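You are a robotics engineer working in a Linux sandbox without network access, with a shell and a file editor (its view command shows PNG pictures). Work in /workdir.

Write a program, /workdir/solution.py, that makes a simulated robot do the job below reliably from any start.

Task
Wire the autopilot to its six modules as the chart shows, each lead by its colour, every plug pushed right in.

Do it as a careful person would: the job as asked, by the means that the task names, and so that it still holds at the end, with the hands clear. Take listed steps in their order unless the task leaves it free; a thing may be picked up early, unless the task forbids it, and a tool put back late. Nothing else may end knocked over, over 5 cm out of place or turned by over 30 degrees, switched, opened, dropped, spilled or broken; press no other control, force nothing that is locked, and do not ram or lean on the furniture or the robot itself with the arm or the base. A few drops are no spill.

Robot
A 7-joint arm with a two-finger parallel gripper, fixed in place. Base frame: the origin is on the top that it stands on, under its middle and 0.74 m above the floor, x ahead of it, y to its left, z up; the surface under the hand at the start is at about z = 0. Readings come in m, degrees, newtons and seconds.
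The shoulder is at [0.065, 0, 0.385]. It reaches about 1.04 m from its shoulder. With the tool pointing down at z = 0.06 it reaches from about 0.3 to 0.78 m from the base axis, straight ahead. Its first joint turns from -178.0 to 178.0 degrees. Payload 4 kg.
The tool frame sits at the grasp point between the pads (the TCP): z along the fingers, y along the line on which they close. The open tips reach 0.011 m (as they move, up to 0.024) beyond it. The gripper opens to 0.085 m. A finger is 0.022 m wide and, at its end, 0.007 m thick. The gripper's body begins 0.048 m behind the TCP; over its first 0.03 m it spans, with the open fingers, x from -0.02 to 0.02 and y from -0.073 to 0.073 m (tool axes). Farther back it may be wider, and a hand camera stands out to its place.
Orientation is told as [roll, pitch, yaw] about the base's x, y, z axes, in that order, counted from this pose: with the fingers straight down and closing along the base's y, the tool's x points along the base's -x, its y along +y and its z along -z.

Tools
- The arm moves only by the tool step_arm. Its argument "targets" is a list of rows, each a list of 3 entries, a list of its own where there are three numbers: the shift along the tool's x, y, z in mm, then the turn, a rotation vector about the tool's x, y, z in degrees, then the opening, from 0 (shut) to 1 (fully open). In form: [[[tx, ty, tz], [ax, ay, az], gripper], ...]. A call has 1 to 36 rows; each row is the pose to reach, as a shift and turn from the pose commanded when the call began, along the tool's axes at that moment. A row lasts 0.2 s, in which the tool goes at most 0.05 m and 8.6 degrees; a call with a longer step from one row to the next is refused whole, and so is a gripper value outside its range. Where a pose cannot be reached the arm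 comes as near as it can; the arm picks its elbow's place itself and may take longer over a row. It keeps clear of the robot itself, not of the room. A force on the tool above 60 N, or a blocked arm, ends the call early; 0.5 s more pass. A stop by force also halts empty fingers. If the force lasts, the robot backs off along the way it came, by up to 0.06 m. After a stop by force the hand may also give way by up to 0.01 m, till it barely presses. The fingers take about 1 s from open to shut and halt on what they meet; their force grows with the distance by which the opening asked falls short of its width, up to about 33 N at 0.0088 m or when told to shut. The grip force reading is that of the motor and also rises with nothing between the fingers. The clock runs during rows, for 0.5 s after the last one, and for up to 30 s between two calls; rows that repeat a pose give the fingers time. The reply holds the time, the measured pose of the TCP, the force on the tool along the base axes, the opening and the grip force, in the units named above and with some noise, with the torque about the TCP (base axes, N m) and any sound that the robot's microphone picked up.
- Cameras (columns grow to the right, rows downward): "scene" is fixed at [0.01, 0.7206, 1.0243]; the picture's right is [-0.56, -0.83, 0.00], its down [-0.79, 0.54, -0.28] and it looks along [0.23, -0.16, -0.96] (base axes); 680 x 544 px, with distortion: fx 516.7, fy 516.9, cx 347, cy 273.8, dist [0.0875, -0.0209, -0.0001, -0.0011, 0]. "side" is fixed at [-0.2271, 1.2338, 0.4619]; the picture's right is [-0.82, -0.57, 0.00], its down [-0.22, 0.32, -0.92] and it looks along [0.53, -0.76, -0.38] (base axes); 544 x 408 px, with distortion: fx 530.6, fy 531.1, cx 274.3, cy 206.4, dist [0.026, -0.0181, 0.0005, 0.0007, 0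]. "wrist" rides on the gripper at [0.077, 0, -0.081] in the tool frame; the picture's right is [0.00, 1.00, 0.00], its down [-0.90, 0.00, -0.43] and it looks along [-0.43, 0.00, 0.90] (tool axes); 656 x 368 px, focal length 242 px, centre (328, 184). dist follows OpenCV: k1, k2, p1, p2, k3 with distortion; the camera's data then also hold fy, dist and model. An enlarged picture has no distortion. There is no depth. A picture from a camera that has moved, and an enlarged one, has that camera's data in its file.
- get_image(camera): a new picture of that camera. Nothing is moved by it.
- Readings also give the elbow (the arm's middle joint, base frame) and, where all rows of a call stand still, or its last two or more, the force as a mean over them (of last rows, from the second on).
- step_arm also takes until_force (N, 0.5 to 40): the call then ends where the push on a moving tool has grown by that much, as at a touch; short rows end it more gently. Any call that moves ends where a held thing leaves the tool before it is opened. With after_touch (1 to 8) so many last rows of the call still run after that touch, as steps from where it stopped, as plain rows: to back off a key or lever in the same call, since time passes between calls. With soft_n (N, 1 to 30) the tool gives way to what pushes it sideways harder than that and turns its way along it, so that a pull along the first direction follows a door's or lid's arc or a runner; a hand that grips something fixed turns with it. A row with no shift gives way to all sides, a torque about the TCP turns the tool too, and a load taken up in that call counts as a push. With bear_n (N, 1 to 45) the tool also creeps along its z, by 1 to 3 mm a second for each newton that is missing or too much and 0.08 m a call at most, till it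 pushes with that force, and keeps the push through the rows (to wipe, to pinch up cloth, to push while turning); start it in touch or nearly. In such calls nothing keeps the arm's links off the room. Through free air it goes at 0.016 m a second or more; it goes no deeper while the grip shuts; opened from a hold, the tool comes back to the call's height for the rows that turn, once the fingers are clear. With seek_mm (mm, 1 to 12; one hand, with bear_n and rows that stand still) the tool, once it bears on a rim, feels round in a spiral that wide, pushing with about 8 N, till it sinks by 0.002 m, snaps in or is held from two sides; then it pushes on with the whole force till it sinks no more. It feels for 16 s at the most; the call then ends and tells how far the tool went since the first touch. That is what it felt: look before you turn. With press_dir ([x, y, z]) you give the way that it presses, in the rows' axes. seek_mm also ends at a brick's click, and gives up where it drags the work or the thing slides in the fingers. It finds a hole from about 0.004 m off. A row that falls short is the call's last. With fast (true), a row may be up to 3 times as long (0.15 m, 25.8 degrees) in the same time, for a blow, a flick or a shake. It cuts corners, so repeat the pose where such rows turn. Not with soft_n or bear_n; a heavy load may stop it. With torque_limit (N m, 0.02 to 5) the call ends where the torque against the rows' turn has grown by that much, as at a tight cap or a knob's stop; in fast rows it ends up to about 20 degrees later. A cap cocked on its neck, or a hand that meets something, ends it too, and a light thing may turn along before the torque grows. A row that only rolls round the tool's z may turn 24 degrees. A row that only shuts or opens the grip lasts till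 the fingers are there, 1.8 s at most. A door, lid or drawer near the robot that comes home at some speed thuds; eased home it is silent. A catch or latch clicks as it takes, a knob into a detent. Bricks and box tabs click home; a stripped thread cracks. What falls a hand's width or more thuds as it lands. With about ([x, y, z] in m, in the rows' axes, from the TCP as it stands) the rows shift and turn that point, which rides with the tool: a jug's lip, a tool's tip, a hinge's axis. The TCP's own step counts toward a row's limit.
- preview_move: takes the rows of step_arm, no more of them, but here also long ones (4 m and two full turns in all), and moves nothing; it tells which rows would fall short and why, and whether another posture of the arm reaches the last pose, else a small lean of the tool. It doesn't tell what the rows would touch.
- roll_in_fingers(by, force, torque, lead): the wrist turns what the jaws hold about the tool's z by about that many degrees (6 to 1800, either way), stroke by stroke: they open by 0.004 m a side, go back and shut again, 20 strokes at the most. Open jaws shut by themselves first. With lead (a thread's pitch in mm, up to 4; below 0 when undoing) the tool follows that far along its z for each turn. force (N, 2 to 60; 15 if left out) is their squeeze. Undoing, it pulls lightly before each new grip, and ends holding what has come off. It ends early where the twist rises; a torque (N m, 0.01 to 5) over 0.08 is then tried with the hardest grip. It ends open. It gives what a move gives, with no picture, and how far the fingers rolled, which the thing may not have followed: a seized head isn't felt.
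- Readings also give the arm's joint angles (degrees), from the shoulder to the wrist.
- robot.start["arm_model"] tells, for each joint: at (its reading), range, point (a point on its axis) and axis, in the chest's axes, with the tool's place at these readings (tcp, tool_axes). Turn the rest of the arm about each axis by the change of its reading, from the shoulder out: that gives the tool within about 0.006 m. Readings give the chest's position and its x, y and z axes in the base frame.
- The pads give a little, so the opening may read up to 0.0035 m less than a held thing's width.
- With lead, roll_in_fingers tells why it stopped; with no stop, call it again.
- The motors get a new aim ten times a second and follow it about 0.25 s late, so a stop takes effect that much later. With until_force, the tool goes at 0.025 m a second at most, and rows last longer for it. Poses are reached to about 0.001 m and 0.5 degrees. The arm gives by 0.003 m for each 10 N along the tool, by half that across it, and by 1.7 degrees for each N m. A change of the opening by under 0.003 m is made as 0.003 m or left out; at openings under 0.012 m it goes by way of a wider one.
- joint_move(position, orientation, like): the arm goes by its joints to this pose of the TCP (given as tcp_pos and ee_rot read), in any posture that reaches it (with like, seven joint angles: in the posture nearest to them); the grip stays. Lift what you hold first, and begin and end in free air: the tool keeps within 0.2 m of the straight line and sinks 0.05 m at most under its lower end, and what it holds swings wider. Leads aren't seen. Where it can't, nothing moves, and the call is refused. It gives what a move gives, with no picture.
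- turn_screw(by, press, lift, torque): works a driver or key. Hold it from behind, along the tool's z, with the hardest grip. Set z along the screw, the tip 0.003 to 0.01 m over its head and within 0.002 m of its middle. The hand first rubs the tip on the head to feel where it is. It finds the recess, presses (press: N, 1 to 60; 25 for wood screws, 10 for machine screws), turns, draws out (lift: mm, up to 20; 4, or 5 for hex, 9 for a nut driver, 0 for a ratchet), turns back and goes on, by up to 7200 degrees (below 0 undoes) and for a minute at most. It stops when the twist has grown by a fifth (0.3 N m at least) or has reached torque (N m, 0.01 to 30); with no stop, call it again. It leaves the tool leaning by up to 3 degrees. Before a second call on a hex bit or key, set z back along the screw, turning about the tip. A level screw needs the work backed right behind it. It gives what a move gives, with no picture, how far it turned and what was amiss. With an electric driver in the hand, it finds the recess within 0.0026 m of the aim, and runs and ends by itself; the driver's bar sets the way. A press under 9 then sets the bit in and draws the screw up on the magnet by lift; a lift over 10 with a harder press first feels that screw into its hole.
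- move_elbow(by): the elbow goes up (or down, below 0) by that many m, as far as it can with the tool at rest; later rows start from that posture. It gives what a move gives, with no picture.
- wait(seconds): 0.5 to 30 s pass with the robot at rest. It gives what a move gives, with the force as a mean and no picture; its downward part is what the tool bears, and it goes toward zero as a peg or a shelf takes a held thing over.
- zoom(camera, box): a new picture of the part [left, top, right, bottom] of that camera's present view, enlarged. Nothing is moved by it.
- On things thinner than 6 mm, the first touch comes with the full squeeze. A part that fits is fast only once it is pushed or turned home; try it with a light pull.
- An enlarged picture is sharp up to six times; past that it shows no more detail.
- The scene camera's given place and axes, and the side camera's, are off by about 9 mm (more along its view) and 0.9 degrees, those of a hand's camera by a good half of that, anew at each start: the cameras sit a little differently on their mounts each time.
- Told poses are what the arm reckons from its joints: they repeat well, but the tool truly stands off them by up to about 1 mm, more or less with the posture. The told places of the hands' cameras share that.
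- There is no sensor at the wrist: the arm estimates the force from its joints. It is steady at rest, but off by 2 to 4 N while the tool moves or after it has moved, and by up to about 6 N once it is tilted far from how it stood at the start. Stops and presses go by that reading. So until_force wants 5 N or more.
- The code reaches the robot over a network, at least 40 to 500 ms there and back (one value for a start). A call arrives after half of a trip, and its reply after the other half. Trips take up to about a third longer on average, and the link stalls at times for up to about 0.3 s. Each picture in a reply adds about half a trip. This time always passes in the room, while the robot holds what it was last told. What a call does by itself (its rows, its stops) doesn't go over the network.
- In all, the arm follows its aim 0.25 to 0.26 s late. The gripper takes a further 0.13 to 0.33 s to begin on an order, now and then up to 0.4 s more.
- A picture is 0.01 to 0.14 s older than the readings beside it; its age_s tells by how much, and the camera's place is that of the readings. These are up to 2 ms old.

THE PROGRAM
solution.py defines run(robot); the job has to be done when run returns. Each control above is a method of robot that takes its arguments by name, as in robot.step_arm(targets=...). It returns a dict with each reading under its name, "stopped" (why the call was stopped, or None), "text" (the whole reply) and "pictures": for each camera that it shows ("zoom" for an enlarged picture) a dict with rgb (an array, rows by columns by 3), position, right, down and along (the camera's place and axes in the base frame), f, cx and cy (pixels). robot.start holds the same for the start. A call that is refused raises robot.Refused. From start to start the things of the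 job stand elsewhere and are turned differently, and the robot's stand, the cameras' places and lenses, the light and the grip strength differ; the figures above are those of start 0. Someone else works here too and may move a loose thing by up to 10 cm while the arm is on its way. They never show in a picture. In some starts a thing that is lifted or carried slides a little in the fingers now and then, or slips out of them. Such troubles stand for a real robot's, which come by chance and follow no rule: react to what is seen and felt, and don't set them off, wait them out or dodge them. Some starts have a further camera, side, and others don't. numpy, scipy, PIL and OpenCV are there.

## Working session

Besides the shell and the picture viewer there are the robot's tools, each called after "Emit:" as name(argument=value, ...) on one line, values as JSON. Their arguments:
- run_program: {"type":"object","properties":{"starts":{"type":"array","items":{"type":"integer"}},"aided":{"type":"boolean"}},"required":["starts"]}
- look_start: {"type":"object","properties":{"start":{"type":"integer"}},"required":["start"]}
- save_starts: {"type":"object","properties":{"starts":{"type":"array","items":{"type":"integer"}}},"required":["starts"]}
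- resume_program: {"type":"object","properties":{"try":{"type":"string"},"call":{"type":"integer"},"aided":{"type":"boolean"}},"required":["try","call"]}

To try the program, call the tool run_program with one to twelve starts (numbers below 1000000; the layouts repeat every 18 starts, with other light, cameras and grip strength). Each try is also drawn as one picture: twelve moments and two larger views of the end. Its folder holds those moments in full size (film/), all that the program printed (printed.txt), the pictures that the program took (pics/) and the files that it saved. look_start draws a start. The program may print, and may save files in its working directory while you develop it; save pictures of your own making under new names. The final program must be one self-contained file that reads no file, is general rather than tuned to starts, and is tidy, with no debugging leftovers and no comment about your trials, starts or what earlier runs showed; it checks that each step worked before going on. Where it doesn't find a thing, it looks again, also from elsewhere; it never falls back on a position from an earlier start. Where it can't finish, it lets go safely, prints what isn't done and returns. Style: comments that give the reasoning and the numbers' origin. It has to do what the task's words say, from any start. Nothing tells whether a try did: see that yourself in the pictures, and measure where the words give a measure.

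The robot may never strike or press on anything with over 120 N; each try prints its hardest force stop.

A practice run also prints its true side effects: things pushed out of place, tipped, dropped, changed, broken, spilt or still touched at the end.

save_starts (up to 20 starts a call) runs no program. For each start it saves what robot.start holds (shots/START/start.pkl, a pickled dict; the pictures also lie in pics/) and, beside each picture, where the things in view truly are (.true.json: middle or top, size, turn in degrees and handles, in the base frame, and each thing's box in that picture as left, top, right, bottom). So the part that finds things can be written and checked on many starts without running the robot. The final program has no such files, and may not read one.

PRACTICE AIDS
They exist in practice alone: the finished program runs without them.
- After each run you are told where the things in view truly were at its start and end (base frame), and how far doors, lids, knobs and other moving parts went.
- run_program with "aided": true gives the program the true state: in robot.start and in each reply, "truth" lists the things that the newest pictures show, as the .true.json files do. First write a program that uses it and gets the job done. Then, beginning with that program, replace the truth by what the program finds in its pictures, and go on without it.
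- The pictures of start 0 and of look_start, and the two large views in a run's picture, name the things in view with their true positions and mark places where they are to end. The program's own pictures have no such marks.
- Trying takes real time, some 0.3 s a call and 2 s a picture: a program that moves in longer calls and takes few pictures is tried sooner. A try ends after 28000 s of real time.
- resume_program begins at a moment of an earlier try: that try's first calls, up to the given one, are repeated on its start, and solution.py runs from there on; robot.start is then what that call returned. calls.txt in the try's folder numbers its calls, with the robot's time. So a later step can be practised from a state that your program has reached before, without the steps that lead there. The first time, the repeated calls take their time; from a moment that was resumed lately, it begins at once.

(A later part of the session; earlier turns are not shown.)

```bash
cd /workdir && cat src/b_rig.py src/c_plug.py
```

```text
# ------------------------------------------------------------------ colours

# Hue (middle, half width) and the saturation from which a colour counts; the
# wooden top has hue 38 and saturation 0.5, so yellow has to be stricter.
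HUES = {"red": (0, 16, 0.45), "yellow": (50, 10, 0.6), "green": (125, 32, 0.3),
        "teal": (177, 18, 0.3), "blue": (220, 22, 0.4), "purple": (280, 26, 0.3)}


def hsv(rgb):
    return cv2.split(cv2.cvtColor(np.ascontiguousarray(rgb / 255, np.float32), cv2.COLOR_RGB2HSV))


def colour_map(rgb, name):
    """How much each pixel looks like a named colour, from 0 to 1."""
    hue, saturation, value = hsv(rgb)
    if name == "dark":
        return ramp(value, 0.42, 0.28) * ramp(value, 0.0, 0.02)
    if name == "white":
        return ramp(saturation, 0.36, 0.26) * ramp(value, 0.15, 0.3)
    if name == "grey":
        return ramp(saturation, 0.2, 0.1) * ramp(value, 0.3, 0.45)
    middle, half, least = HUES[name]
    return (ramp(np.abs(wrap(hue - middle)), half + 5, half - 3)
            * ramp(saturation, least - 0.08, least + 0.08) * ramp(value, 0.04, 0.1))


# ------------------------------------------------------------------ the rig

# The rig's own dimensions, triangulated from wrist pictures. Its frame: x towards
# the autopilot, y to the left, z = 0 at the height of the sockets.
PLATE_Z, MAT_Z, TABLE_Z = -13.5, -21.8, -27.8
PORTS = ["TELEM", "RC IN", "CAM", "I2C", "GPS port", "MOTOR"]
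MODULES = {"GPS": (45, 1), "MODEM": (-10, 1), "RANGE": (-65, 1),
           "RECEIVER": (45, -1), "ESC": (-10, -1), "CAMERA": (-65, -1)}
# A socket's pose: the middle of its mouth, x pointing in.
SOCKETS = {name: Pose([86.8, 72.6 - 29.04 * k, 0], attitude(0)) for k, name in enumerate(PORTS)}
SOCKETS.update({name: Pose([x, 117.6 * side, 0], attitude(90 * side))
                for name, (x, side) in MODULES.items()})
# What the rig looks like from above: colour, x, y, weight.
RIG_LOOKS = ([("red", 45, -139, 3), ("green", -10, -139, 3), ("dark", -65, -139, 1),
              ("blue", -10, 139, 3), ("teal", -65, 139, 3)]
             + [("dark", 110, y, 0.6) for y in (-75, -38, 0, 38, 75)]
             + [("grey", x, y, 0.3) for x in (-70, -10, 55) for y in (-80, 0, 80)]
             + [("grey", 105, y, 0.5) for y in (-130, 130)])
SOCKET_HEIGHT = 30.0   # over the robot's top; only a first guess, it is measured later


def search_rig(view, middle, half, headings, cell):
    """The best match of the rig's looks in a picture: its pose and a score up to 1."""
    steps = np.arange(-half - 200, half + 200, cell)
    top = view.sample(grid(Pose([*middle[:2], SOCKET_HEIGHT + 12], np.eye(3)), steps, steps))
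    box = int(30 / cell) | 1
    maps = {name: cv2.blur(colour_map(top, name), (box, box)) for name, *_ in RIG_LOOKS}
    rim, best = int(200 / cell), (0.0, None)
    inner = len(steps) - 2 * rim
    for heading in headings:
        axes = attitude(heading)
        score = np.zeros((inner, inner), np.float32)
        for name, x, y, weight in RIG_LOOKS:
            i, j = np.rint((axes @ vec(x, y, 0))[:2] / cell).astype(int) + rim
            score += weight * maps[name][j:j + inner, i:i + inner]
        j, i = np.unravel_index(score.argmax(), score.shape)
        if score[j, i] > best[0]:
            place = [middle[0] + steps[i + rim], middle[1] + steps[j + rim], SOCKET_HEIGHT]
            best = (score[j, i], Pose(place, axes))
    return best[1], best[0] / sum(look[3] for look in RIG_LOOKS)


def find_socket(view, socket, radius):
    """The pixel of a socket's middle, by matching its face seen square on, or None."""
    sight = socket.local(view.camera.place)
    if -sight[0] < 0.25 * np.linalg.norm(sight) or not view.shows(socket.place):
        return None
    cell = 0.2
    # A pale bezel round a grey chamfer of 11.7 x 6.2 mm and a black hole of 10.3 x 4.8 mm.
    xs, ys = np.arange(-35, 36) * cell, np.arange(-27, 28) * cell

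    def box(width, height):
        return np.outer(ramp(height / 2 - np.abs(ys), -cell / 2, cell / 2),
                        ramp(width / 2 - np.abs(xs), -cell / 2, cell / 2))

    pattern = (1 - 0.45 * box(11.7, 6.2) - 0.55 * box(10.3, 4.8)).astype(np.float32)
    face = Pose(socket.place, socket.axes[:, [1, 2, 0]])
    n = int(radius / cell)
    seen = view.sample(grid(face, np.arange(-35 - n, 36 + n) * cell,
                            np.arange(-27 - n, 28 + n) * cell)).mean(2)
    match = cv2.matchTemplate(seen, cv2.GaussianBlur(pattern, (0, 0), 1.0), cv2.TM_CCOEFF_NORMED)
    j, i = np.unravel_index(match.argmax(), match.shape)
    if match[j, i] < 0.92 or not (0 < i < 2 * n and 0 < j < 2 * n):
        return None

    def summit(a, b, c):
        return 0.5 * (a - c) / min(a - 2 * b + c, -1e-9)

    found = face.at([(i - n + summit(*match[j, i - 1:i + 2])) * cell,
                     (j - n + summit(*match[j - 1:j + 2, i])) * cell, 0])
    return view.project(found) if view.shows(found, 8) else None


def sightings(view, rig, radius):
    found = {name: find_socket(view, rig * socket, radius) for name, socket in SOCKETS.items()}
    return {name: pixel for name, pixel in found.items() if pixel is not None}


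def misfit(view, points, pixels):
    """How far, in mm, points lie off the rays of their pixels."""
    return ((view.project(points) - pixels) / view.focal * view.camera.local(points)[:, 2:]).ravel()


SEAM = vec(-11.0, 0.0, -15.0)   # where the shut fingers meet, on the camera's side


def find_seam(view, hand):
    """The pixel of SEAM: the two black pads make a stripe 2.2 mm wide between grey fingers."""
    ys = np.arange(-70, 71) * 0.1
    face = hand * Pose(SEAM, np.eye(3)[:, [1, 2, 0]])
    across = np.log(view.sample(grid(face, ys, np.arange(-5, 6))).mean((0, 2)) + 15)
    pattern = np.where(np.abs(np.arange(-22, 23)) <= 11, -1.0, 1.0)
    match = np.correlate(across - across.mean(), pattern - pattern.mean(), "same")
    return view.project(face.at([ys[match.argmax()], 0, 0]))


def adjust(shots, rig, error, touch=None):
    """Fit the rig's pose and the camera's mount to sockets seen from several poses.

    Each picture may be shifted a little, as the arm truly stands off its told pose.
    `touch` adds the sockets' height as felt, and a picture of the seam with its place and pixel.
    """
    def residuals(x):
        pose = Pose(x[6:9], attitude(x[9]))
        # Each term is divided by its expected error; the mount's is from the robot's data.
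        out = [x[:3] / 5.0, x[3:6] / 0.6, (x[6:10] - guess) / [30, 30, 10, 5], x[10:] / 0.3]
        if touch is not None:
            height, view, seam, pixel = touch
            out.append([(x[8] - height) / 0.2, misfit(view.mount(x[:6]), seam[None], pixel)[0] / 0.07])
        for k, (view, seen) in enumerate(shots):
            points = pose.at([SOCKETS[name].place for name in seen]) + x[10 + 3 * k:13 + 3 * k]
            out.append(misfit(view.mount(x[:6]), points, np.array(list(seen.values()))) / 0.15)
        return np.concatenate(out)

    guess = vec(*rig.place, rig.heading)
    fit = least_squares(residuals, np.r_[error, guess, np.zeros(3 * len(shots))], loss="soft_l1")
    return Pose(fit.x[6:9], attitude(fit.x[9])), fit.x[:6]


def readjust(shots, rig):
    """Fit only the rig's place on the table to sockets seen with a known mount."""
    def moved(x):
        return Pose(rig.place + vec(x[0], x[1], 0.0), attitude(rig.heading + x[2]))

    def residuals(x):
        return np.concatenate([x / [10, 10, 1]] + [
            misfit(view, moved(x).at([SOCKETS[name].place for name in seen]),
                   np.array(list(seen.values()))) / 0.3 for view, seen in shots])

    return moved(least_squares(residuals, np.zeros(3), loss="soft_l1").x)


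# ------------------------------------------------------------------ plugs

# A plug's frame: the middle of its body, x out of the nose, z through the flat side.
# Its sizes are triangulated from wrist pictures.
BODY = vec(10.0, 7.0, 5.0)      # half sizes; the edges are rounded by 0.8 mm
NOSE = vec(3.5, 4.5, 2.0)
NOSE_TIP = BODY[0] + 2 * NOSE[0]
BOOT = ((-10.0, 3.2), (-16.0, 2.0))   # x and radius at both ends of the cable's cone
LEFT, RIGHT, ENDS, METAL, CONE = range(5)


def plug_edges():
    """Points on a plug's edges: place, direction, the two faces there, rounding, part."""
    rows, unit = [], np.eye(3)
    for middle, half, rounding in ((0.0, BODY, 0.8), (BODY[0] + NOSE[0], NOSE, 0.2)):
        for along, (i, j) in enumerate(((1, 2), (0, 2), (0, 1))):
            for a, b in itertools.product((unit[i], -unit[i]), (unit[j], -unit[j])):
                if middle and a[0] < 0:
                    continue
                part = METAL if middle else ENDS if along else LEFT if a[1] > 0 else RIGHT
                for s in np.linspace(-1, 1, max(2, int(half[along] * 0.8))) * (half[along] - 1.2):
                    place = middle * unit[0] + (a + b) * (half - rounding) + s * unit[along]
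                    rows.append([*place, *unit[along], *a, *b, rounding, part])
    for x, radius in np.linspace(*BOOT, 9)[1::2]:
        rows += [[x, 0, 0, side, 0, 0, 0, 0, 0, 0, 0, 0, radius, CONE] for side in (1, -1)]
    rows = np.array(rows)
    return rows[:, 0:3], rows[:, 3:6], rows[:, 6:9], rows[:, 9:12], rows[:, 12], rows[:, 13]


PLUG_EDGES = plug_edges()


def silhouette(eye_point):
    """The plug's outline as seen from a point of its frame: places, directions, parts."""
    place, along, face_a, face_b, rounding, part = PLUG_EDGES
    sight = eye_point - place
    normal = np.cross(along, sight)
    normal /= np.linalg.norm(normal, axis=1, keepdims=True)
    normal[(normal * (face_a + face_b)).sum(1) < 0] *= -1
    rim = ((normal * face_a).sum(1) > -0.02) & ((normal * face_b).sum(1) > -0.02)
    place = place + rounding[:, None] * normal
    # The body hides what lies behind it, and gives no contrast to the cone before it.
    ends = (np.array([-BODY, BODY])[:, None] - place) / (sight + 1e-9)
    enter, leave = ends.min(0).max(1), ends.max(0).min(1)
    covered = (enter < leave) & np.where(part == METAL, leave > 0, part == CONE)
    keep = rim & ~covered
    return place[keep], along[keep], part[keep]


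def edge_field(rgb, blur, pixels_per_mm):
    """Edges as vectors of doubled angle, of length near 1 however strong the edge is.

    Logarithms make an edge in the hand's shadow count like one in the light.
    """
    sigma = max(0.7, blur * pixels_per_mm)
    image = cv2.GaussianBlur(np.log(rgb + 15), (0, 0), sigma)
    gx, gy = (cv2.Sobel(image, cv2.CV_32F, *order, ksize=1) * sigma for order in ((1, 0), (0, 1)))
    xx, yy, xy = (gx * gx).sum(2), (gy * gy).sum(2), (gx * gy).sum(2)
    nearby = cv2.dilate(xx + yy, np.ones((int(4 * sigma) | 1,) * 2))
    # The 0.1 is about a step of 7 % in brightness: fainter edges count for less.
    return np.dstack([xx - yy, 2 * xy]) / (nearby + 0.1 ** 2)[..., None]


def edge_support(view, field, places, axes, outline):
    """For many poses at once, the edge strength at each point of the plug's outline."""
    points = places[:, None] + outline[0] @ axes.transpose(0, 2, 1)
    uv = view.project(points)
    d = view.project(points + outline[1] @ axes.transpose(0, 2, 1)) - uv
    edges = cv2.remap(field, np.clip(uv, -1e4, 1e4).astype(np.float32), None, cv2.INTER_LINEAR)
    dx, dy = d[..., 0], d[..., 1]
    across = edges[..., 0] * (dy * dy - dx * dx) - edges[..., 1] * 2 * dx * dy
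    return across / (dx * dx + dy * dy + 1e-9)


def fit_plug(views, guess, spread, blurs):
    """The plug pose near a guess whose outline lies best on the pictures' edges.

    `spread` tells how far off the guess may be, in mm along and degrees about its own
    axes. Random poses are drawn and narrowed round the best, on ever sharper edges.
    """
    random = np.random.default_rng(0)
    spread = np.array(spread, float)
    views = [view.around(guess.place, 40.0) for view in views]
    mean, cover, pose = np.zeros(6), np.eye(6), guess
    for blur in blurs:
        fields = [edge_field(view.rgb, blur, view.pixels_per_mm(guess.place)) for view in views]
        cover = cover + np.diag(np.minimum(vec(1, 1, 1, 4, 4, 4) * blur / spread, 1) ** 2) / 4
        for _ in range(6):
            draws = random.multivariate_normal(mean, cover, 500)
            places = guess.at(draws[:, :3] * spread[:3])
            axes = guess.axes @ turn(draws[:, 3:] * spread[3:])
            support = np.mean([edge_support(view, field, places, axes,
                                            silhouette(pose.local(view.camera.place))).mean(1)
                               for view, field in zip(views, fields)], 0)
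            # A slight pull to the guess decides whatever the pictures leave open.
            best = draws[np.argsort(0.01 * (draws ** 2).sum(1) - support)[:50]]
            mean, cover = best.mean(0), 0.8 * np.cov(best.T) + 0.2 * cover
            pose = guess * Pose(mean[:3] * spread[:3], turn(mean[3:] * spread[3:]))
    return pose


def likeness(view, plug, colour, blur, parts=range(5)):
    """From 0 to 1, how surely the picture shows a plug of that colour in that pose.

    Its top has to have the colour, and every part of its outline has to lie on an edge.
    """
    view = view.around(plug.place, 40.0)
    field = edge_field(view.rgb, blur, view.pixels_per_mm(plug.place))
    outline = silhouette(plug.local(view.camera.place))
    support = edge_support(view, field, plug.place[None], plug.axes[None], outline)[0]
    means = [support[outline[2] == part].mean() for part in parts if part in outline[2]]
    top = view.sample(grid(plug.shifted(z=BODY[2]), np.arange(-7, 8), np.arange(-4, 5)))
    return float(colour_map(top, colour).mean() * np.exp(np.log(np.clip(means, 0.02, 1)).mean()))


def spot_plugs(view, colour, points, free):
    """Plugs of a colour that lie flat: (likeness, pose), best first.

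    `points` is a square grid at the height of their tops; `free` tells where one can be.
    """
    cell = points[0, 1, 0] - points[0, 0, 0]
    top = view.sample(points)
    field = edge_field(top, 1.3, 1 / cell)
    # Seen from above, a body is a rectangle of edges round a patch of its colour.
    places, directions, parts = silhouette(vec(0, 0, 1e4))
    headings, shapes = np.arange(0, 180, 12), []
    for heading in headings:
        pattern, axes = np.zeros((2, 25, 25), np.float32), attitude(heading)
        for place, (dx, dy, _) in zip(places[parts <= ENDS] @ axes.T, directions[parts <= ENDS] @ axes.T):
            i, j = np.rint(place[:2] / cell).astype(int) + 12
            pattern[:, j, i] += vec(dy * dy - dx * dx, -2 * dx * dy) / np.sum(parts <= ENDS)
        shapes.append(sum(cv2.filter2D(field[..., k], -1, pattern[k]) for k in (0, 1)))
    patch = cv2.erode(cv2.blur(colour_map(top, colour), (3, 3)), np.ones((5, 5)))
    score = np.max(shapes, 0) * patch * view.shows(points, 10) * free
    found = []
    for _ in range(8):
        j, i = np.unravel_index(score.argmax(), score.shape)
        if score[j, i] < 0.15:
            break
        heading = headings[np.argmax([shape[j, i] for shape in shapes])]
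        fits = [fit_plug([view], Pose(points[j, i] - BODY[2] * UP, attitude(heading + about)),
                         [2, 2, 1, 4, 4, 8], (1.0, 0.5)) for about in (0, 180)]
        found.append(max(((likeness(view, fit, colour, 0.5), fit) for fit in fits), key=lambda f: f[0]))
        cv2.circle(score, (int(i), int(j)), int(14 / cell), 0.0, -1)
    return sorted(found, key=lambda f: -f[0])


def triangulate_plug(views, guess, colour):
    """A plug's pose from close pictures, or None if they don't show it.

    Each is fitted by itself, so that a slight error in a camera's pose can't smear the
    outline; the lines of sight then give the place.
    """
    fits = [(view, fit_plug([view], guess, [3, 3, 2, 8, 8, 8], (1.2, 0.6, 0.3, 0.15))) for view in views]
    log("   likeness", [likeness(view, fit, colour, 0.3) for view, fit in fits])  # DBG
    fits = [(view, fit) for view, fit in fits if likeness(view, fit, colour, 0.3) > 0.3]
    if not fits:
        return None
    weights = []
    for view, fit in fits:
        ray = fit.place - view.camera.place
        # Along its ray a picture tells only by the plug's size, some thirty times less well.
        weights.append(np.eye(3) - 0.999 * np.outer(ray, ray) / (ray @ ray))
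    place = np.linalg.solve(sum(weights), sum(w @ fit.place for w, (_, fit) in zip(weights, fits)))
    return Pose(place, Rotation.from_matrix([fit.axes for _, fit in fits]).mean().as_matrix())


def fit_held_plug(view, expected):
    """A held plug's pose and the mean edge strength on it.

    The fingers fix its middle and its heading, and crowd its sides with edges of their
    own, so only the edges that run across it are used. One picture can't tell a shift
    along the plug from one along the fingers; it is taken to be the first.
    """
    # x, z and the spans in y of: back below and beside the cone, back top, front top, nose.
    edges = [(-9.8, -4.8, (3.6, 5.6)), (-9.4, 4.9, (1, 3, 5)), (9.8, 4.8, (1, 3, 5)), (NOSE_TIP, 2, (2,))]
    places = np.array([(x, side * y, z) for x, z, ys in edges for y in ys for side in (1, -1)])
    outline = places, np.tile([0.0, 1.0, 0.0], (len(places), 1))
    view = view.around(expected.place, 40.0)
    field = edge_field(view.rgb, 0.4, view.pixels_per_mm(expected.place))
    shift, roll, pitch = (m.ravel() for m in np.meshgrid(
        np.arange(-10, 10.1, 0.25), np.arange(-24, 24.1, 1.5), np.arange(-24, 24.1, 3.0)))
    middles = expected.at(np.outer(shift, [1, 0, 0]))
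    axes = expected.axes @ turn(np.c_[roll, pitch, 0 * roll])
    support = np.concatenate([edge_support(view, field, middles[part], axes[part], outline).mean(1)
                              for part in np.array_split(np.arange(len(shift)), 4)])
    # Where the picture leaves it open, the plug has stayed as it was.
    best = np.argmax(support - 0.01 * abs(shift) - 0.003 * abs(roll) - 0.008 * abs(pitch))
    return Pose(middles[best], axes[best]), float(support[best])
```

```bash
cd /workdir && cat src/e_job.py
```

```text
# ------------------------------------------------------------------ getting about

# Heights are those of the TCP over the sockets.
OVER_ALL = 110.0        # the tips clear the whole rig
HANGING = 300.0         # a whole lead, 250 mm long, does
ANTENNA = vec(-2.0, 150.0, 48.0)
OPEN = 22.0             # 4 mm of play on either side of a plug, and 3 mm to the next one


class Bench:
    """What is known of the work place, and the ways through it."""

    def __init__(self, robot):
        self.robot = robot
        self.arm = Arm(robot)
        self.eye = Eye(robot, self.arm)
        self.level = SOCKET_HEIGHT
        self.calibrated = False
        self.rig = None
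        self.chart = None

    def socket(self, name):
        return self.rig * SOCKETS[name]

    def above(self, place, heading, height):
        """A hand pose over a place, clear of the robot, the antenna and the chart."""
        out = (place - self.arm.shoulder)[:2]
        place = vec(*self.arm.shoulder[:2] + out * max(1.0, 280.0 / np.linalg.norm(out)), 0.0)
        if self.rig is not None and np.hypot(*(self.rig.local(place) - ANTENNA)[:2]) < 70.0:
            height = max(height, ANTENNA[2] + TIP + 10.0)
        if self.chart is not None:
            x, y, _ = self.chart.local(place)
            if x < 300.0 and abs(y) < CHART_HALF_WIDTH + 100.0:
                # The 45 mm leave room for the camera, if that is turned to the sheet.
                height = max(height, min((x + 45.0) / np.tan(np.radians(CHART_LEAN)), CHART_TOP + 45.0))
        return self.arm.within_reach(Pose(place + (self.level + height) * UP, attitude(heading)))

    def travel(self, goal, opening=OPEN):
        """Up, across and down."""
        here = self.arm.pose
        heights = [max(pose.place[2] - self.level, OVER_ALL) for pose in (here, goal)]
        path = [self.above(here.place, here.heading, heights[0])]
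        if np.linalg.norm(goal.place - here.place) > 400.0:
            # Half way the straight line might pass too near the robot.
            path.append(self.above((here.place + goal.place) / 2, goal.heading, max(heights)))
        path.append(self.above(goal.place, goal.heading, heights[1]))
        self.arm.go(*path, goal, opening=opening)

    def over_rig(self, x, y, height, heading=0.0):
        return self.above(self.rig.at([x, y, 0]), self.rig.heading + heading, height)

    def rig_guesses(self):
        """Where the rig may be: where it was, where a fixed camera shows it, or all round."""
        if self.rig is not None:
            yield self.rig
        everyway = np.arange(0, 360, 3)
        for camera in ("scene", "side"):
            if camera in self.robot.start["pictures"]:
                yield search_rig(self.eye.look(camera), vec(300, 0, 0), 800, everyway, 5.0)[0]
        for about in (0, 40, 80, -40, -80):
            place = self.arm.shoulder + attitude(about) @ vec(480, 0, 0)
            self.travel(self.above(place, about, 350.0))
            yield search_rig(self.eye.look(), place, 400, everyway, 5.0)[0]

    def find_rig(self):
        for guess in self.rig_guesses():
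            if guess is None:
                continue
            here = self.arm.pose
            self.travel(self.above(guess.place, guess.heading, max(here.place[2] - self.level, 230.0)))
            rig, score = search_rig(self.eye.look(), guess.place, 150, guess.heading + np.arange(-30, 31), 3.0)
            log("coarse", pr(rig), score)  # DBG
            # With its shadows and labels the rig scores about 0.65.
            if score > 0.45:
                self.rig = Pose([*rig.place[:2], self.level], rig.axes)
                if self.survey():
                    return
        raise Trouble("the rig is nowhere to be seen")

    def survey(self):
        """Measure the rig by its sockets and, the first time, the camera's mount with it.

        Near and far pictures part the mount's turn from its shift, wide apart ones give
        its roll, and a quarter turn of the hand parts it from the rig's own place.
        """
        side = 1 if self.arm.reading["joint angles"][6] < 0 else -1
        shots = []
        for x, y, height, heading, middle in ((90, 75, 75, 0, (87, 40)), (90, -75, 75, 0, (87, -40)),
                                              (30, 0, 220, 0, (87, 0)), (15, 0, 60, 0, (87, 0)),
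                                              (-10, 95 * side, 85, 90 * side, (-10, 117 * side))):
            self.arm.go(self.over_rig(x, y, height, heading), opening=45.0)
            view = self.eye.zoom(self.rig.at([*middle, 0]), 200)
            # The ports are 29 mm apart, so a search of 13 mm can't take one for the next.
            seen = sightings(view, self.rig, 13.0)
            if seen:
                shots.append((view, seen))
                if self.calibrated:
                    self.rig = readjust(shots, self.rig)
                else:
                    self.rig, self.eye.error = adjust(shots, self.rig, self.eye.error)
            log(list(seen), pr(self.rig), self.eye.error)  # DBG
        if self.calibrated:
            return bool(shots)
        if len(shots) < 4 or shots[-1][0] is not view:
            return False
        self.level = self.feel_plate() - PLATE_Z
        self.rig, self.eye.error = adjust(shots, self.rig, self.eye.error, self.level)
        log("rig", pr(self.rig), self.eye.error, self.level)  # DBG
        self.calibrated = True
        return True

    def feel_plate(self):
        """The plate's height by touch, which pictures give only to a millimetre or two."""
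        over = Pose(self.rig.at([0, 0, PLATE_Z + TIP + 8]), attitude(self.arm.pose.heading))
        self.arm.go(over.raised(70), over, opening=20.0)
        if self.arm.move(over.raised(-18), pace=1.0, until_force=5):
            raise Trouble("the plate was not felt")
        height = self.arm.pose.place[2] - TIP
        self.arm.go(over.raised(40))
        return height

    def read_wiring(self):
        for x, y, height in ((170, 0, 320), (140, 60, 350), (140, -60, 350), (90, 0, 400)):
            self.travel(self.over_rig(x, y, height), opening=FULL_OPENING)
            view = self.eye.look()
            foot = find_chart(view, self.rig)
            wiring = read_chart(view, foot)
            log("chart", pr(self.rig.inverse() * foot), wiring and list(wiring.values()))  # DBG
            dump("chart", view=vd(view), rig=pd(self.rig))  # DBG
            if wiring:
                self.chart = foot
                return wiring
        raise Trouble("the chart can't be read")


# ------------------------------------------------------------------ the job

# The plug in the hand's frame. The tips stay 1.3 mm above its underside, and the
# fingers' front edge 4 mm behind the body's, clear of the socket.
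GRIP = Pose([5.0, 0.0, -20.3], np.eye(3))
GIVE = 0.65             # mm by which the hand yields to each newton across the tool


def inward(name):
    """1 if the middle of the plate is to a socket's left, else -1."""
    return np.sign(SOCKETS[name].local([0, 0, 0])[1])


class Job(Bench):
    def __init__(self, robot):
        super().__init__(robot)
        self.wiring = {}      # socket -> the colour that belongs in it
        self.seated = set()   # sockets whose plug has clicked home
        self.lying = {}       # colour -> where a loose plug of it was left

    def home(self, name):
        """The pose of a plug that is right in."""
        return self.socket(name).shifted(-BODY[0])

    # ---- finding a plug

    def spot(self, view, colour, place, half):
        """Plugs in a picture, on the mat or the plate and outside what stands there."""
        steps = np.arange(-half, half, 1.25)
        points = grid(Pose(place, np.eye(3)), steps, steps)
        x, y, _ = np.moveaxis(self.rig.local(points), -1, 0)
        on_plate = (abs(x - 20) < 115) & (abs(y) < 165)
        points[..., 2] = self.level + np.where(on_plate, PLATE_Z, MAT_Z) + 2 * BODY[2]
        taken = (abs(x - 110) < 28) & (abs(y) < 96) | (abs(x + 10) < 80) & (abs(abs(y) - 139) < 26)
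        x, y, _ = np.moveaxis(self.chart.local(points), -1, 0)
        taken |= (x > -10) & (abs(y) < CHART_HALF_WIDTH + 10)
        for name in self.seated:
            taken |= np.linalg.norm((points - self.home(name).place)[..., :2], axis=-1) < 13
        found = spot_plugs(view, colour, points, ~taken)
        log("spot", colour, half, [(round(s, 2), pr(self.rig.inverse() * p).round()) for s, p in found if s > 0.1])  # DBG
        dump("spot", view=vd(view), colour=colour, place=place, half=half, rig=pd(self.rig), chart=pd(self.chart), seated=set(self.seated))  # DBG
        return found

    def spot_near(self, colour, place, across):
        place = vec(*place[:2], self.level + MAT_Z + BODY[2])
        # In an enlargement a real plug scores 0.3 to 0.7 and anything else under 0.2.
        return [plug for score, plug in self.spot(self.eye.zoom(place, across), colour, place, across / 2)
                if score > 0.25]

    def awkwardness(self, plug):
        """Leaning the hand is worst, then crowding the robot or the chart, then turning."""
        out = np.linalg.norm((plug.place - self.arm.shoulder)[:2])
        x, y, _ = self.chart.local(plug.place)
        by_chart = max(0.0, x + 45.0) if abs(y) < CHART_HALF_WIDTH + 100.0 else 0.0
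        return (max(0.0, out - 700.0) + 3 * max(0.0, 330.0 - out) + 5 * by_chart
                + 0.03 * abs(wrap(plug.heading - self.rig.heading)))

    def hints(self, colour, count):
        """Poses at which loose plugs of a colour are seen; there are `count` of them."""
        if colour in self.lying:
            left = self.lying.pop(colour)
            self.travel(self.above(left.at([40, 0, 0]), left.heading, OVER_ALL))
            yield from self.spot_near(colour, left.place, 260)[:1]
        for x, y, heading in ((10, 0, 0), (-60, 0, 0), (0, 220, 0), (0, -220, 0), (-100, 0, 180)):
            self.travel(self.over_rig(x, y, 250.0, heading))
            plugs = []
            for score, plug in self.spot(self.eye.look(), colour, self.rig.at([x, y, 0]), 480):
                if len(plugs) < count and score > 0.1:
                    plugs += [near for near in self.spot_near(colour, plug.place, 150)
                              if all(np.linalg.norm(near.place - other.place) > 10 for other in plugs)]
            yield from sorted(plugs, key=self.awkwardness)

    def measure(self, colour, guess):
        """A plug's exact pose from two close pictures, or None."""
        poses = [self.above(guess.at([10, side, 0]), guess.heading, 55.0) for side in (55, -55)]
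        poses.sort(key=lambda pose: np.linalg.norm(pose.place - self.arm.pose.place))
        views = []
        for pose, go in zip(poses, (self.travel, self.arm.go)):
            go(pose)
            views.append(self.eye.zoom(guess.place, 80))
        plug = triangulate_plug(views, guess, colour)
        dump("plug", views=[vd(v) for v in views], colour=colour, guess=pd(guess), plug=pd(plug or guess))  # DBG
        if plug is None:
            return None
        log("plug", colour, pr(self.rig.inverse() * plug))  # DBG
        # The pictures give its height to about 1 mm; what it rests on gives it better.
        lowest = plug.place[2] - abs(plug.axes[2]) @ (BODY - 0.8) - 0.8
        ray = plug.place - np.mean([view.camera.place for view in views], 0)
        for ground in (self.level + MAT_Z, self.level + PLATE_Z):
            if abs(ground - lowest) < 2.2:
                return Pose(plug.place + ray * (ground - lowest) / ray[2], plug.axes)
        return plug

    def locate(self, colour, count):
        for hint in self.hints(colour, count):
            plug = self.measure(colour, hint)
            if plug is not None:
                return plug
        raise Trouble("no loose %s plug is to be seen" % colour)

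    # ---- handling a plug

    def pick(self, plug):
        """Grip a plug by its sides and return its pose in the hand."""
        arm = self.arm
        hand = arm.within_reach(plug * GRIP.inverse(), GRIP.place)
        # A leaning hand meets the ground with one finger first. That one may press in by
        # 1.5 mm (5 N): it rises again in closing, and the other stays low on the plug.
        ground = plug.place[2] - abs(plug.axes[2]) @ BODY
        lowest = min(hand.at([x, y * (OPEN / 2 + 7), -TIP])[2] for x in (-11, 11) for y in (-1, 1))
        hand = hand.shifted(z=max(0.0, ground - 1.5 - lowest))
        arm.go(hand.shifted(z=50), hand.shifted(z=22), opening=OPEN, pace=25.0)
        if not arm.move(hand.shifted(z=3), pace=4.0, until_force=8):
            raise Trouble("there is no room for the fingers beside the plug")
        arm.move(hand, pace=3.0)
        held = arm.pose.inverse() * plug
        width = arm.grip(0.0)
        log("grip", width, "lean", hand.tilt, pr(held), arm.force)  # DBG
        # Held askew by a leaning hand, the 14 mm body reads up to 2 mm wider.
        if not 12.0 < width < 16.5:
            raise Trouble("the fingers did not close on the plug's sides")
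        return Pose(held.place * [1, 0, 1], turn(held.rotvec * [1, 1, 0]))

    def bring_lead(self, name):
        """Carry a whole lead so that its far end comes to lie on the free mat behind the plate."""
        here, socket = self.arm.pose, self.socket(name)
        # To the socket's inner side neither fingers nor cable hide it from the camera.
        end = socket.shifted(-12, 24 * inward(name), 80)
        if np.linalg.norm(here.place - end.place) < 130 and abs(wrap(here.heading - end.heading)) < 60:
            self.arm.go(self.above(here.place, here.heading, 50.0), end, pace=20.0)
            return
        # Moving back over the lead while rising peels it off without dragging it.
        self.arm.go(*(self.above(here.at([-back, 0, 0]), here.heading, height)
                      for back, height in ((5, 40), (30, 110), (90, 200), (130, HANGING))), pace=30.0)
        # The far plug is set down and then drawn forward, which topples it flat. The slant
        # keeps it on the mat, which is too short for the lead straight behind a port.
        line = Pose(end.place, attitude(end.heading - 20 * inward(name)))
        path = [self.above(line.at([-back, 0, 0]), line.heading, height)
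                for back, height in ((170, HANGING), (170, 225), (120, 185), (60, 135), (18, 95))]
        self.arm.go(path[0], pace=30.0)
        self.arm.go(*path[1:], end, pace=14.0)

    def bring_end(self, name, other, held):
        """Carry the free end of a lead so that the slack ends up behind the plug."""
        here, socket, anchor = self.arm.pose, self.socket(name), self.socket(other).at([-20, 0, 0])
        # Of the 212 mm of cable, the more is to spare, the longer the straight run-up.
        spare = 200.0 - np.linalg.norm(socket.at([-20, 0, 0]) - anchor)
        run_up = socket.at([-NOSE_TIP - 25.0 - 0.6 * spare, 0, 0])
        self.arm.go(self.above(here.place + 0.03 * (anchor - here.place), here.heading, 25.0),
                    self.above(here.place + 0.08 * (anchor - here.place), here.heading, 45.0),
                    self.above(here.place + 0.4 * (run_up - here.place), socket.heading, 45.0),
                    self.above(run_up, socket.heading, 45.0),
                    # From here the camera sees the socket just beyond the nose.
                    socket.shifted(-NOSE_TIP - 34.0 - held.place[0], 0, 22.0 - held.place[2]), pace=18.0)

    def check_grip(self, colour, held):
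        """Look how the plug sits in the fingers now."""
        hand = self.arm.pose
        view = self.eye.zoom(hand.at(held.at([3, 0, 0])), 70)
        plug, support = fit_held_plug(view, hand * held)
        now = hand.inverse() * plug
        tint = colour_map(view.sample(grid(plug.shifted(z=BODY[2]), np.arange(-7, 8), np.arange(-4, 5))), colour).mean()
        log("held", "w", self.arm.width, pr(held), "->", pr(now), support, float(tint))  # DBG
        dump("held", view=vd(view), colour=colour, hand=pd(hand), held=pd(held), plug=pd(plug))  # DBG
        if self.arm.width < 12.0:
            raise Trouble("the plug has slipped out")
        roll, pitch, _ = now.rotvec
        # Farther back, or pitched more, the fingers would meet the socket before the plug is home.
        if not 1.5 < now.place[0] < 11.0 or abs(pitch) > 10.0:
            raise Trouble("the plug has slid in the fingers")
        # Smaller angles than these are within the picture's error.
        return Pose(now.place, turn([roll * (abs(roll) > 5.0), pitch * (abs(pitch) > 4.5), 0.0]))

    def check_socket(self, name):
        """Look where the socket is now: the plate is loose, and creeps under the pushes."""
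        socket = self.socket(name)
        view = self.eye.zoom(socket.place, 110)
        seen = sightings(view, self.rig, 7.0)
        dump("aim", view=vd(view), name=name, rig=pd(self.rig))  # DBG
        if not seen:
            raise Trouble("no socket is where it should be")
        shifts = {other: view.on_level(pixel, self.level) - self.socket(other).place for other, pixel in seen.items()}
        log("   shifts", name, {k: (v @ socket.axes)[:2] for k, v in shifts.items()})  # DBG
        self.rig = Pose(self.rig.place + shifts.get(name, np.median(list(shifts.values()), 0)), self.rig.axes)

    def press(self, name, start, force):
        """Push straight towards a socket up to a force, and tell whether the plug clicked."""
        arm, way = self.arm, self.socket(name).axes[:, 0]
        arm.move(Pose(start.place + (13.0 + GIVE * force) * way, start.axes), pace=1.5, until_force=force)
        return self.ease(way)

    def feel_in(self, name):
        """Search round for the hole while pressing, and tell whether the plug clicked."""
        arm, way = self.arm, self.socket(name).axes[:, 0]
        arm.step([arm.commanded] * 3, bear_n=16, seek_mm=5,
                 press_dir=(TOOL_IN_HAND @ (way @ arm.commanded.axes)).tolist())
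        return self.ease(way)

    def ease(self, way):
        arm = self.arm
        clicked, push = arm.heard("snap"), -arm.force @ way
        if push > 5.0:
            arm.step([Pose(arm.commanded.place - GIVE * (push - 3.0) * way, arm.commanded.axes)])
        return clicked

    def insert(self, name, held):
        arm, socket = self.arm, self.socket(name)

        def hand(depth, pitch=0.0):
            nose = socket * Pose([depth, 0, 0], turn([0, pitch, 0]))
            return arm.within_reach(nose.shifted(-NOSE_TIP) * held.inverse(), held.place)

        def depth():
            log("   depth", socket.local((arm.pose * held).at([NOSE_TIP, 0, 0])), arm.force @ socket.axes, arm.width)  # DBG
            return socket.local((arm.pose * held).at([NOSE_TIP, 0, 0]))[0]

        height = min(arm.pose.place[2] - hand(0).place[2], 40.0)
        arm.go(hand(-9).raised(height * 0.7), hand(-5).raised(5), pace=12.0)
        # The push tips the hand nose down by about a degree, so it starts that much up.
        for feel, pitch in ((False, -1.0), (True, -1.0), (True, -4.0), (True, 2.0)):
            arm.go(hand(-3, pitch), pace=4.0)
            # The latch takes about 11 N, and the plate slides from about 25 N.
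            clicked = self.feel_in(name) if feel else self.press(name, arm.commanded, 16.0)
            log("push", name, feel, pitch, clicked)  # DBG
            # Starting afresh from where the socket has led the hand takes off the side load.
            if clicked & (depth() > -99) or depth() > 1.5 and self.press(name, arm.pose, 20.0):
                return
            if arm.width < 12.0:
                raise Trouble("the plug has slipped out")
            arm.move(Pose(arm.pose.place - (depth() + 4.0) * socket.axes[:, 0], arm.pose.axes), pace=4.0)
        arm.go(hand(-9), pace=4.0)
        raise Trouble("the plug does not click into " + name)

    def let_go(self):
        self.arm.grip(OPEN)
        here = self.arm.pose
        self.arm.move(here.shifted(z=12), here.shifted(z=45), pace=15.0)

    def put_down(self, colour):
        """After a mishap: lower whatever is still held till it touches, and let go."""
        arm = self.arm
        if arm.opening < OPEN:
            if arm.width > 2.0:
                here = arm.pose
                low = self.above(here.place, here.heading, min(here.place[2] - self.level, 60.0))
                arm.move(low, pace=20.0)
                arm.move(low.raised(self.level + TABLE_Z + TIP - low.place[2]), pace=4.0, until_force=5)
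            self.lying[colour] = arm.pose * GRIP
        self.let_go()

    def connect(self, name, other):
        """Put a plug into one socket; `other` is the one for the lead's other end."""
        colour, alone = self.wiring[name], other not in self.seated
        plug = self.locate(colour, 2 if alone else 1)
        held = self.pick(plug)
        if alone:
            self.bring_lead(name)
        else:
            self.bring_end(name, other, held)
        held = self.check_grip(colour, held)
        self.check_socket(name)
        self.insert(name, held)
        self.seated.add(name)
        self.let_go()
        if alone:
            side = inward(name)
            self.lying[colour] = self.socket(name) * Pose([-220, 88 * side, 0], attitude(180 - 33 * side))

    def leads(self):
        """Pairs of port and module. Those far apart come first: their cables lie flat and
        out of the way, while near pairs leave a wide loop on the plate."""
        pairs = [(port, module) for port in PORTS for module in MODULES
                 if self.wiring[port] == self.wiring[module]]
        return sorted(pairs, key=lambda pair: -np.linalg.norm(SOCKETS[pair[0]].place - SOCKETS[pair[1]].place))

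    def wire(self, name, other):
        for _ in range(4):
            if name in self.seated:
                break
            try:
                self.connect(name, other)
            except Trouble as trouble:
                print("%s: %s" % (name, trouble))
                log("TROUBLE", name, trouble)  # DBG
                self.put_down(self.wiring[name])
                dump("trouble", view=vd(self.eye.look()), name=name, rig=pd(self.rig))  # DBG
                if "socket is" in str(trouble):
                    self.find_rig()
        return name in self.seated

    def inspect(self):
        self.travel(self.over_rig(10, 0, 200.0))
        for middle in ((77, 0), (-10, 107), (-10, -107)):
            view = self.eye.zoom(self.rig.at([*middle, 0]), 230)
            dump("inspect", view=vd(view), rig=pd(self.rig), wiring=self.wiring)  # DBG


def run(robot):
    job = Job(robot)
    hook(job)  # DBG
    try:
        job.find_rig()
        job.wiring = job.read_wiring()
        for port, module in job.leads():
            if job.wire(port, module):
                job.wire(module, port)
        job.inspect()
    except Trouble as trouble:
        print("Giving up:", trouble)
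    print("missing", [name for name in SOCKETS if name not in job.seated])
```

```bash
cd /workdir && cat src/d_chart.py dev/dbg.py dev/model.py dev/e6.py dev/off.py dev/vt.py dev/va.py tmp/t5.py; ls runs
```

```text
# ------------------------------------------------------------------ the chart

# The sheet leans back behind the autopilot. Its frame: x up along it, y to the left.
CHART_FOOT = vec(174.0, 0.0, TABLE_Z)
CHART_LEAN, CHART_HALF_WIDTH, CHART_TOP = 27.0, 212.0, 245.0
# The drawing shows the rig from above, each module as a box of its own colour, and a
# 13 mm square in a lead's colour at each socket. Places are measured on the sheet.
CHART_BOXES = {"blue": (113, 155), "teal": (54, 157), "red": (170, -156), "green": (112, -157)}
CHART_SQUARES = {name: (206, 79 - 32.1 * k) for k, name in enumerate(PORTS)}
CHART_SQUARES.update({"GPS": (177, 119), "MODEM": (119, 120), "RANGE": (60, 122),
                      "RECEIVER": (162, -122), "ESC": (104, -123), "CAMERA": (45, -124)})
LEADS = ["red", "yellow", "green", "blue", "purple", "white"]


def find_chart(view, rig):
    """Where the chart's foot stands, by the best match of its coloured boxes."""
    maps = {name: cv2.GaussianBlur(colour_map(view.rgb, name), (0, 0), 1.0) for name in CHART_BOXES}
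    foot = rig.shifted(*CHART_FOOT)
    for step, count, degrees in ((10.0, 11, 4.0), (2.0, 5, 1.0)):
        shifts = grid(foot, *[step * np.arange(-count, count + 1)] * 2).reshape(-1, 1, 3)
        tried = []
        for heading in foot.heading + degrees * np.arange(-4, 5):
            sheet = chart_sheet(Pose([0, 0, 0], attitude(heading)))
            score = 0.0
            for name, (x, y) in CHART_BOXES.items():
                box = grid(sheet.shifted(x, y), np.linspace(-17, 17, 5), np.linspace(-25, 25, 6))
                score = score + view.sample(shifts + box.reshape(-1, 3), maps[name]).mean(1)
            tried.append((score.max(), Pose(shifts[score.argmax(), 0], attitude(heading))))
        foot = max(tried, key=lambda t: t[0])[1]
    return foot


def chart_sheet(foot):
    return foot * Pose([0, 0, 0], turn([0, CHART_LEAN - 90, 0]))


def read_chart(view, foot):
    """The colour that belongs in each socket, or None if the chart can't be made out."""
    window, wiring = np.arange(-3, 4), {}
    for name, (x, y) in CHART_SQUARES.items():
        square = view.sample(grid(chart_sheet(foot).shifted(x, y), window, window))
        votes = {colour: colour_map(square, colour).mean() for colour in LEADS}
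        wiring[name] = max(votes, key=votes.get)
    # A misplaced sample would fall on the pale paper, and white would come up twice.
    once_each = all(sorted(wiring[name] for name in ends) == sorted(LEADS) for ends in (PORTS, MODULES))
    return wiring if once_each else None


import pickle as _pk
_J=[None,0]
_LF=open('log.txt','w'); _CF=open('moves.txt','w')
def hook(job):
    _J[0]=job
    arm=job.arm; step=arm.step
    def logged(shifts,**o):
        p=arm.pose; t0=arm.reading['time_s']; ok=step(shifts,**o); r=arm.reading
        print('%6.1f %4.1fs %2d rows'%(r['time_s'],r['time_s']-t0,len(shifts)),'miss',arm.pose.place-shifts[-1].place,'at',arm.pose.place,'h %.1f t %.1f'%(arm.pose.heading,arm.pose.tilt),'F',arm.force,'w %.1f'%arm.width,'q',np.round(r['joint angles']).astype(int),r.get('heard',''),r['stopped'] or '',*[l for l in r['text'].split('\n') if not l.startswith(('time_s','tcp_pos','ee_rot','contact_f','wrist_t','grip_w','finger_f','joint a','elbow','chest','mean f','joints allow','heard'))],file=_CF,flush=True)
        return ok
    arm.step=logged
def _f(a):
    if isinstance(a,(float,np.floating)): return '%.2f'%a
    if isinstance(a,(list,tuple)): return '['+', '.join(_f(x) for x in a)+']'
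    if isinstance(a,dict): return '{'+', '.join(k+':'+_f(x) for k,x in a.items())+'}'
    return str(a)
def log(*a):
    r=_J[0].arm.reading
    print('%6.1f'%r['time_s'],*[_f(x) for x in a],file=_LF,flush=True)
def dump(name,/,**k):
    _J[1]+=1
    k['q']=_J[0].arm.reading['joint angles']; k['t']=_J[0].arm.reading['time_s']
    _pk.dump(k,open('d%03d_%s.pkl'%(_J[1],name),'wb'))
def vd(view):
    return dict(rgb=view.rgb.astype(np.uint8),told=(view.told.place,view.told.axes),cam=(view.camera.place,view.camera.axes),focal=view.focal,centre=view.centre)
def pd(p): return (p.place,p.axes)
def pr(p): return np.r_[p.place,Rotation.from_matrix(p.axes).as_rotvec(degrees=True)]
np.set_printoptions(precision=1,suppress=True,linewidth=200)
MODEL={'point':[[0.06, 0.0, -0.1283], [0.0654, -0.0005, 0.0], [0.0797, 0.0919, 0.1886], [0.0814, 0.1843, 0.3777], [0.0525, 0.357, 0.2645], [0.0409, 0.445, 0.2067], [0.0408, 0.4451, 0.0393]],'tcp': [0.0408, 0.4452, -0.1028]}
def resumed(robot,rig,error,opening):
    robot.start.setdefault('arm_model',MODEL)
    robot.start['pictures']=robot.get_image(camera='wrist')['pictures']
    job=Job(robot); hook(job); job.rig=job.bench=rig; job.eye.error=np.array(error,float); job.arm.opening=opening
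    return job
def run(robot):
    job=resumed(robot,Pose([283.1,508.6,30.7],attitude(2.2)),[-0.2,-2.6,1.2,0.4,0.2,-0.1],22)
    job.level=30.7; job.chart=job.rig.shifted(188,-16,-27.8); job.calibrated=True
    arm=job.arm
    plug=job.measure('red',job.rig*Pose([-116.7,319.6,-17],attitude(180)))
    def pic(n): dump('x',view=vd(job.eye.zoom(arm.pose.at([5,0,-20]),90)),name=n,hand=pd(arm.pose))
    for k in range(3):
        about=vec(22,0,-20)
        hand=arm.within_reach(Pose(plug.place,attitude(plug.heading)).shifted(*-about),about-[22,0,0])
        ground=plug.place[2]-abs(plug.axes[2])@BODY
        lowest=min(hand.at([x,y*12,-TIP])[2] for x in (-11,11) for y in (-1,1))
        hand=hand.shifted(z=ground-lowest)
        arm.go(hand.shifted(z=50),hand.shifted(z=22),opening=14.0,pace=25.0)
        arm.move(hand,pace=4.0); print('down',pr(hand.inverse()*arm.pose),hand.tilt,arm.force); pic('down')
        w=arm.grip(0); print('w',w,pr(hand.inverse()*arm.pose),arm.force); pic('shut')
        here=arm.pose
        to=here.place+job.rig.axes@vec(0,-115 if k!=1 else 115,0)
        arm.go(here.shifted(z=15),job.above(to,here.heading,25),pace=15); pic('carried')
        print(arm.move(job.above(to,here.heading,MAT_Z+TIP),pace=4,until_force=5),arm.width)
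        job.let_go()
        job.lying['red']=arm.pose.shifted(22,0,-20)
        plug=job.locate('red',1); print(pr(job.rig.inverse()*plug))
    arm.grip(0); dump('x',view=vd(job.eye.zoom(arm.pose.at([-11,0,-15]),50)),name='fingers',hand=pd(arm.pose))
import pickle,json,time,sys,glob
sys.path.insert(0,'/workdir/dev'); from mont import mont
exec(''.join(open(f).read() for f in sorted(glob.glob('/workdir/src/[a-z]_*.py'))))
np.set_printoptions(precision=2,suppress=True,linewidth=200)
def mkview(d):
    v=View.__new__(View); v.rgb=d['rgb'].astype('f'); v.told=Pose(*d['told']); v.camera=Pose(*d['cam']); v.focal=d['focal']; v.centre=d['centre']; v.dist=None; return v
def L(f): return pickle.load(open(f,'rb'))
def draw(v,pose,gamma=1,col=(255,0,255),im=None):
    if im is None: im=np.ascontiguousarray((255*(v.rgb[:,:,::-1]/255)**gamma).astype('u1'))
    for p in v.project(pose.at(silhouette(pose.local(v.camera.place))[0])): cv2.circle(im,tuple(int(round(x*16)) for x in p),20,col,-1,cv2.LINE_AA,4)
    return im
def pr(p): return np.r_[p.place,Rotation.from_matrix(p.axes).as_rotvec(degrees=True)]
# vt.py run t0 t1 [kinds]: montage of the dumps in a time span
exec(open('/workdir/dev/off.py').read())
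ims=[]
for spec in sys.argv[1:]:
  run,t0,t1,*kinds=spec.split(':')
  for f in sorted(glob.glob(f'/workdir/runs/{run}/d*.pkl')):
    if kinds and not any(k in f.split('/')[-1] for k in kinds): continue
    d=L(f)
    if not float(t0)<=d['t']<=float(t1): continue
    for x in (d['views'] if 'views' in d else [d['view']]):
        v=mkview(x); im=np.ascontiguousarray((255*(v.rgb[:,:,::-1]/255)**0.7).astype('u1'))
        if 'plug' in d: draw(v,Pose(*d['plug']),im=im)
        cv2.putText(im,f.split('runs/')[-1][:-4]+' t%.0f '%d['t']+str(d.get('name','')),(4,20),0,.7,(255,0,255),2)
        ims.append(cv2.resize(im,(492,276),interpolation=cv2.INTER_AREA))
mont(ims,'/workdir/tmp/m.png',3); print(len(ims))
exec(open('/workdir/dev/off.py').read())
ims=[]
for f in sys.argv[1:]:
    d=L(f)
    vs=d['views'] if 'views' in d else [d['view']]
    for x in vs:
        v=mkview(x)
        im=np.ascontiguousarray((255*(v.rgb[:,:,::-1]/255)**0.7).astype('u1'))
        if 'plug' in d: draw(v,Pose(*d['plug']),im=im)
        cv2.putText(im,f.split('runs/')[-1][:-4]+' '+str(d.get('name','')),(4,16),0,.5,(255,0,255),1)
        ims.append(im)
mont(ims,'/workdir/tmp/m.png',3)
exec(open('dev/off.py').read())
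np.set_printoptions(precision=1)
d=L('runs/018_start0/d017_x.pkl'); v=mkview(d['view']); h=Pose(*d['hand']); print('seam',find_seam(v,h),v.project(h.at(SEAM)))
for s in (0,1,2,3,5,9):
    o=''
    for f in sorted(glob.glob(f'runs/017_start{s}/d*aim.pkl')):
        d=L(f); seen=sightings(mkview(d['view']),Pose(*d['rig']),7.0); o+=' %s%d'%('+' if d['name'] in seen else '-',len(seen))
    print(s,o)
    fs=sorted(glob.glob(f'runs/017_start{s}/d*inspect.pkl')); o=''
    for f,names in zip(fs,(PORTS,list(MODULES)[:3],list(MODULES)[3:])):
        d=L(f); v=mkview(d['view']); rig=Pose(*d['rig'])
        for n in names:
            home=(rig*SOCKETS[n]).shifted(-10)
            p=fit_plug([v],home,[2.5,1.5,.3,1,1,1],(1.0,.5))
            o+=' %s%s%.2f'%(n[:3],home.local(p.place)[:2],likeness(v,p,d['wiring'][n],.5,(LEFT,RIGHT,ENDS)))
    print(o)
002_start4
003_start4
004_start4
005_start4
006_start0
006_start11
006_start6
006_start8
007_start0
007_start4
007_start6
007_start8
008_start4
009_start4
010_start4
011_start4
012_start0
012_start4
012_start8
013_start0
013_start4
013_start8
014_start4
015_start4
016_start4
017_start0
017_start1
017_start2
017_start3
017_start5
017_start9
018_start0
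```

```bash
cd /workdir && tail -5 runs/018_start0/moves.txt | cut -c1-220; cat runs/018_start0/printed.txt | head -30; grep -h "push\|depth" runs/017_start5/log.txt | head -60; grep -h "seek\|felt\|feel" runs/017_start*/moves.txt | cut -c1-420 | head -8
```

```text
 414.8  1.5s  4 rows miss [-0.8  0.8 -0.2] at [178.  703.9  77.8] h -169.4 t 0.2 F [ 0.3 -0.3 -1. ] w 22.4 q [ 84  78  18  29 -18  74 -65]  
 416.5  1.7s  5 rows miss [-0.2  0.3 -0.4] at [116.9 692.9 140.3] h -169.3 t 0.3 F [-0.5  0.1  2.9] w 22.4 q [ 90  69  18  38 -17  75 -68]  
 418.7  2.2s  5 rows miss [-0.2  0.9  0. ] at [135.1 751.5  85.7] h -167.5 t 5.3 F [-1.2  1.9 -0.4] w 22.4 q [ 86  82  17  18 -17  76 -69]  
 420.3  1.6s  3 rows miss [-0.6  0.3  0.2] at [158.9 643.6  85.9] h -167.4 t 0.3 F [-1.1  0.9  1.3] w 22.4 q [ 88  66  18  57 -19  60 -58]  
 422.8  2.5s  1 rows miss [-0.4 -0.7 -0.7] at [158.9 642.7  85. ] h -167.5 t 0.3 F [-0.2 -0.1  1.8] w 0.0 q [ 88  66  18  56 -19  60 -59]  
down [ 0.  -0.2  0.3 -0.1 -0.1  0.2] 19.500000000000014 [-2.2  0.9  2.6]
w 1.3 [-0.1  0.   0.1 -0.1 -0.1  0.2] [-1.8  1.   1.8]
True 0.8
[-117.9  196.1  -16.7    1.3    0.3 -170.4]
down [-0.7  0.1  0.2 -0.   0.1  0. ] 0.0 [1.5 1.  2. ]
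w 1.3 [-0.4  0.1  0.  -0.   0.1  0. ] [1.2 0.6 2.8]
True 1.3
[-116.9  318.2  -16.6    1.3    1.1 -171.8]
down [-0.2 -0.1  0.5 -0.1 -0.2 -0. ] 19.499999999999957 [-0.9  0.6  1.1]
w 1.5 [ 0.5  0.3 -0.5  0.3  0.   0.2] [-0.5  1.   1.4]
True 1.5
[-118.3  194.1  -16.7    1.     0.2 -169.6]
  65.1 push CAM False -1.00 True
  65.1    depth [7.2 1.2 0.5] [-4.4 -1.2  1.6] 14.00
  92.0 push CAMERA False -1.00 True
  92.0    depth [7.2 1.2 0.3] [-2.3  1.   1.1] 14.00
 130.2 push I2C False -1.00 True
 130.2    depth [ 7.   1.  -0.1] [-2.9  1.   1.7] 14.00
 157.7 push RANGE False -1.00 False
 157.7    depth [ 2.3  1.1 -0.6] [-4.3  0.9  1.1] 14.00
 157.7    depth [ 2.3  1.1 -0.6] [-4.3  0.9  1.1] 14.00
 203.1 push RC IN False -1.00 True
 203.1    depth [7.5 0.9 0.2] [-3.5 -1.1  2.3] 14.00
 230.5 push RECEIVER False -1.00 True
 230.5    depth [7.1 1.5 0.6] [-1.6  0.2  2. ] 14.00
 270.6 push GPS port False -1.00 True
 270.6    depth [8.4 1.3 0.2] [-3.8 -2.2  1.5] 14.00
 300.3 push GPS False -1.00 False
 300.3    depth [0.3 0.2 0.4] [-2.5  1.7  0.5] 14.00
 300.3    depth [0.3 0.2 0.4] [-2.5  1.7  0.5] 14.00
 300.3    depth [0.3 0.2 0.4] [-2.5  1.7  0.5] 14.00
 307.7 push GPS True -1.00 True
 307.7    depth [7.  0.9 0.1] [ 4.9 -0.8 -0.9] 14.00
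 357.4 push TELEM False -1.00 False
 357.4    depth [ 0.1  0.7 -0.1] [-3.5 -0.5  3.3] 14.00
 357.4    depth [ 0.1  0.7 -0.1] [-3.5 -0.5  3.3] 14.00
 357.4    depth [ 0.1  0.7 -0.1] [-3.5 -0.5  3.3] 14.00
 370.5 push TELEM True -1.00 True
 370.5    depth [7.6 0.6 0.9] [ 3.2 -0.1 -2. ] 14.00
 582.6 push MOTOR False -1.00 True
 582.6    depth [6.7 1.4 0.8] [ 1.3 -0.8  0.9] 14.00
 614.2 push ESC False -1.00 True
 614.2    depth [6.9 1.  0.2] [-1.9 -0.6 -0.3] 14.00
```

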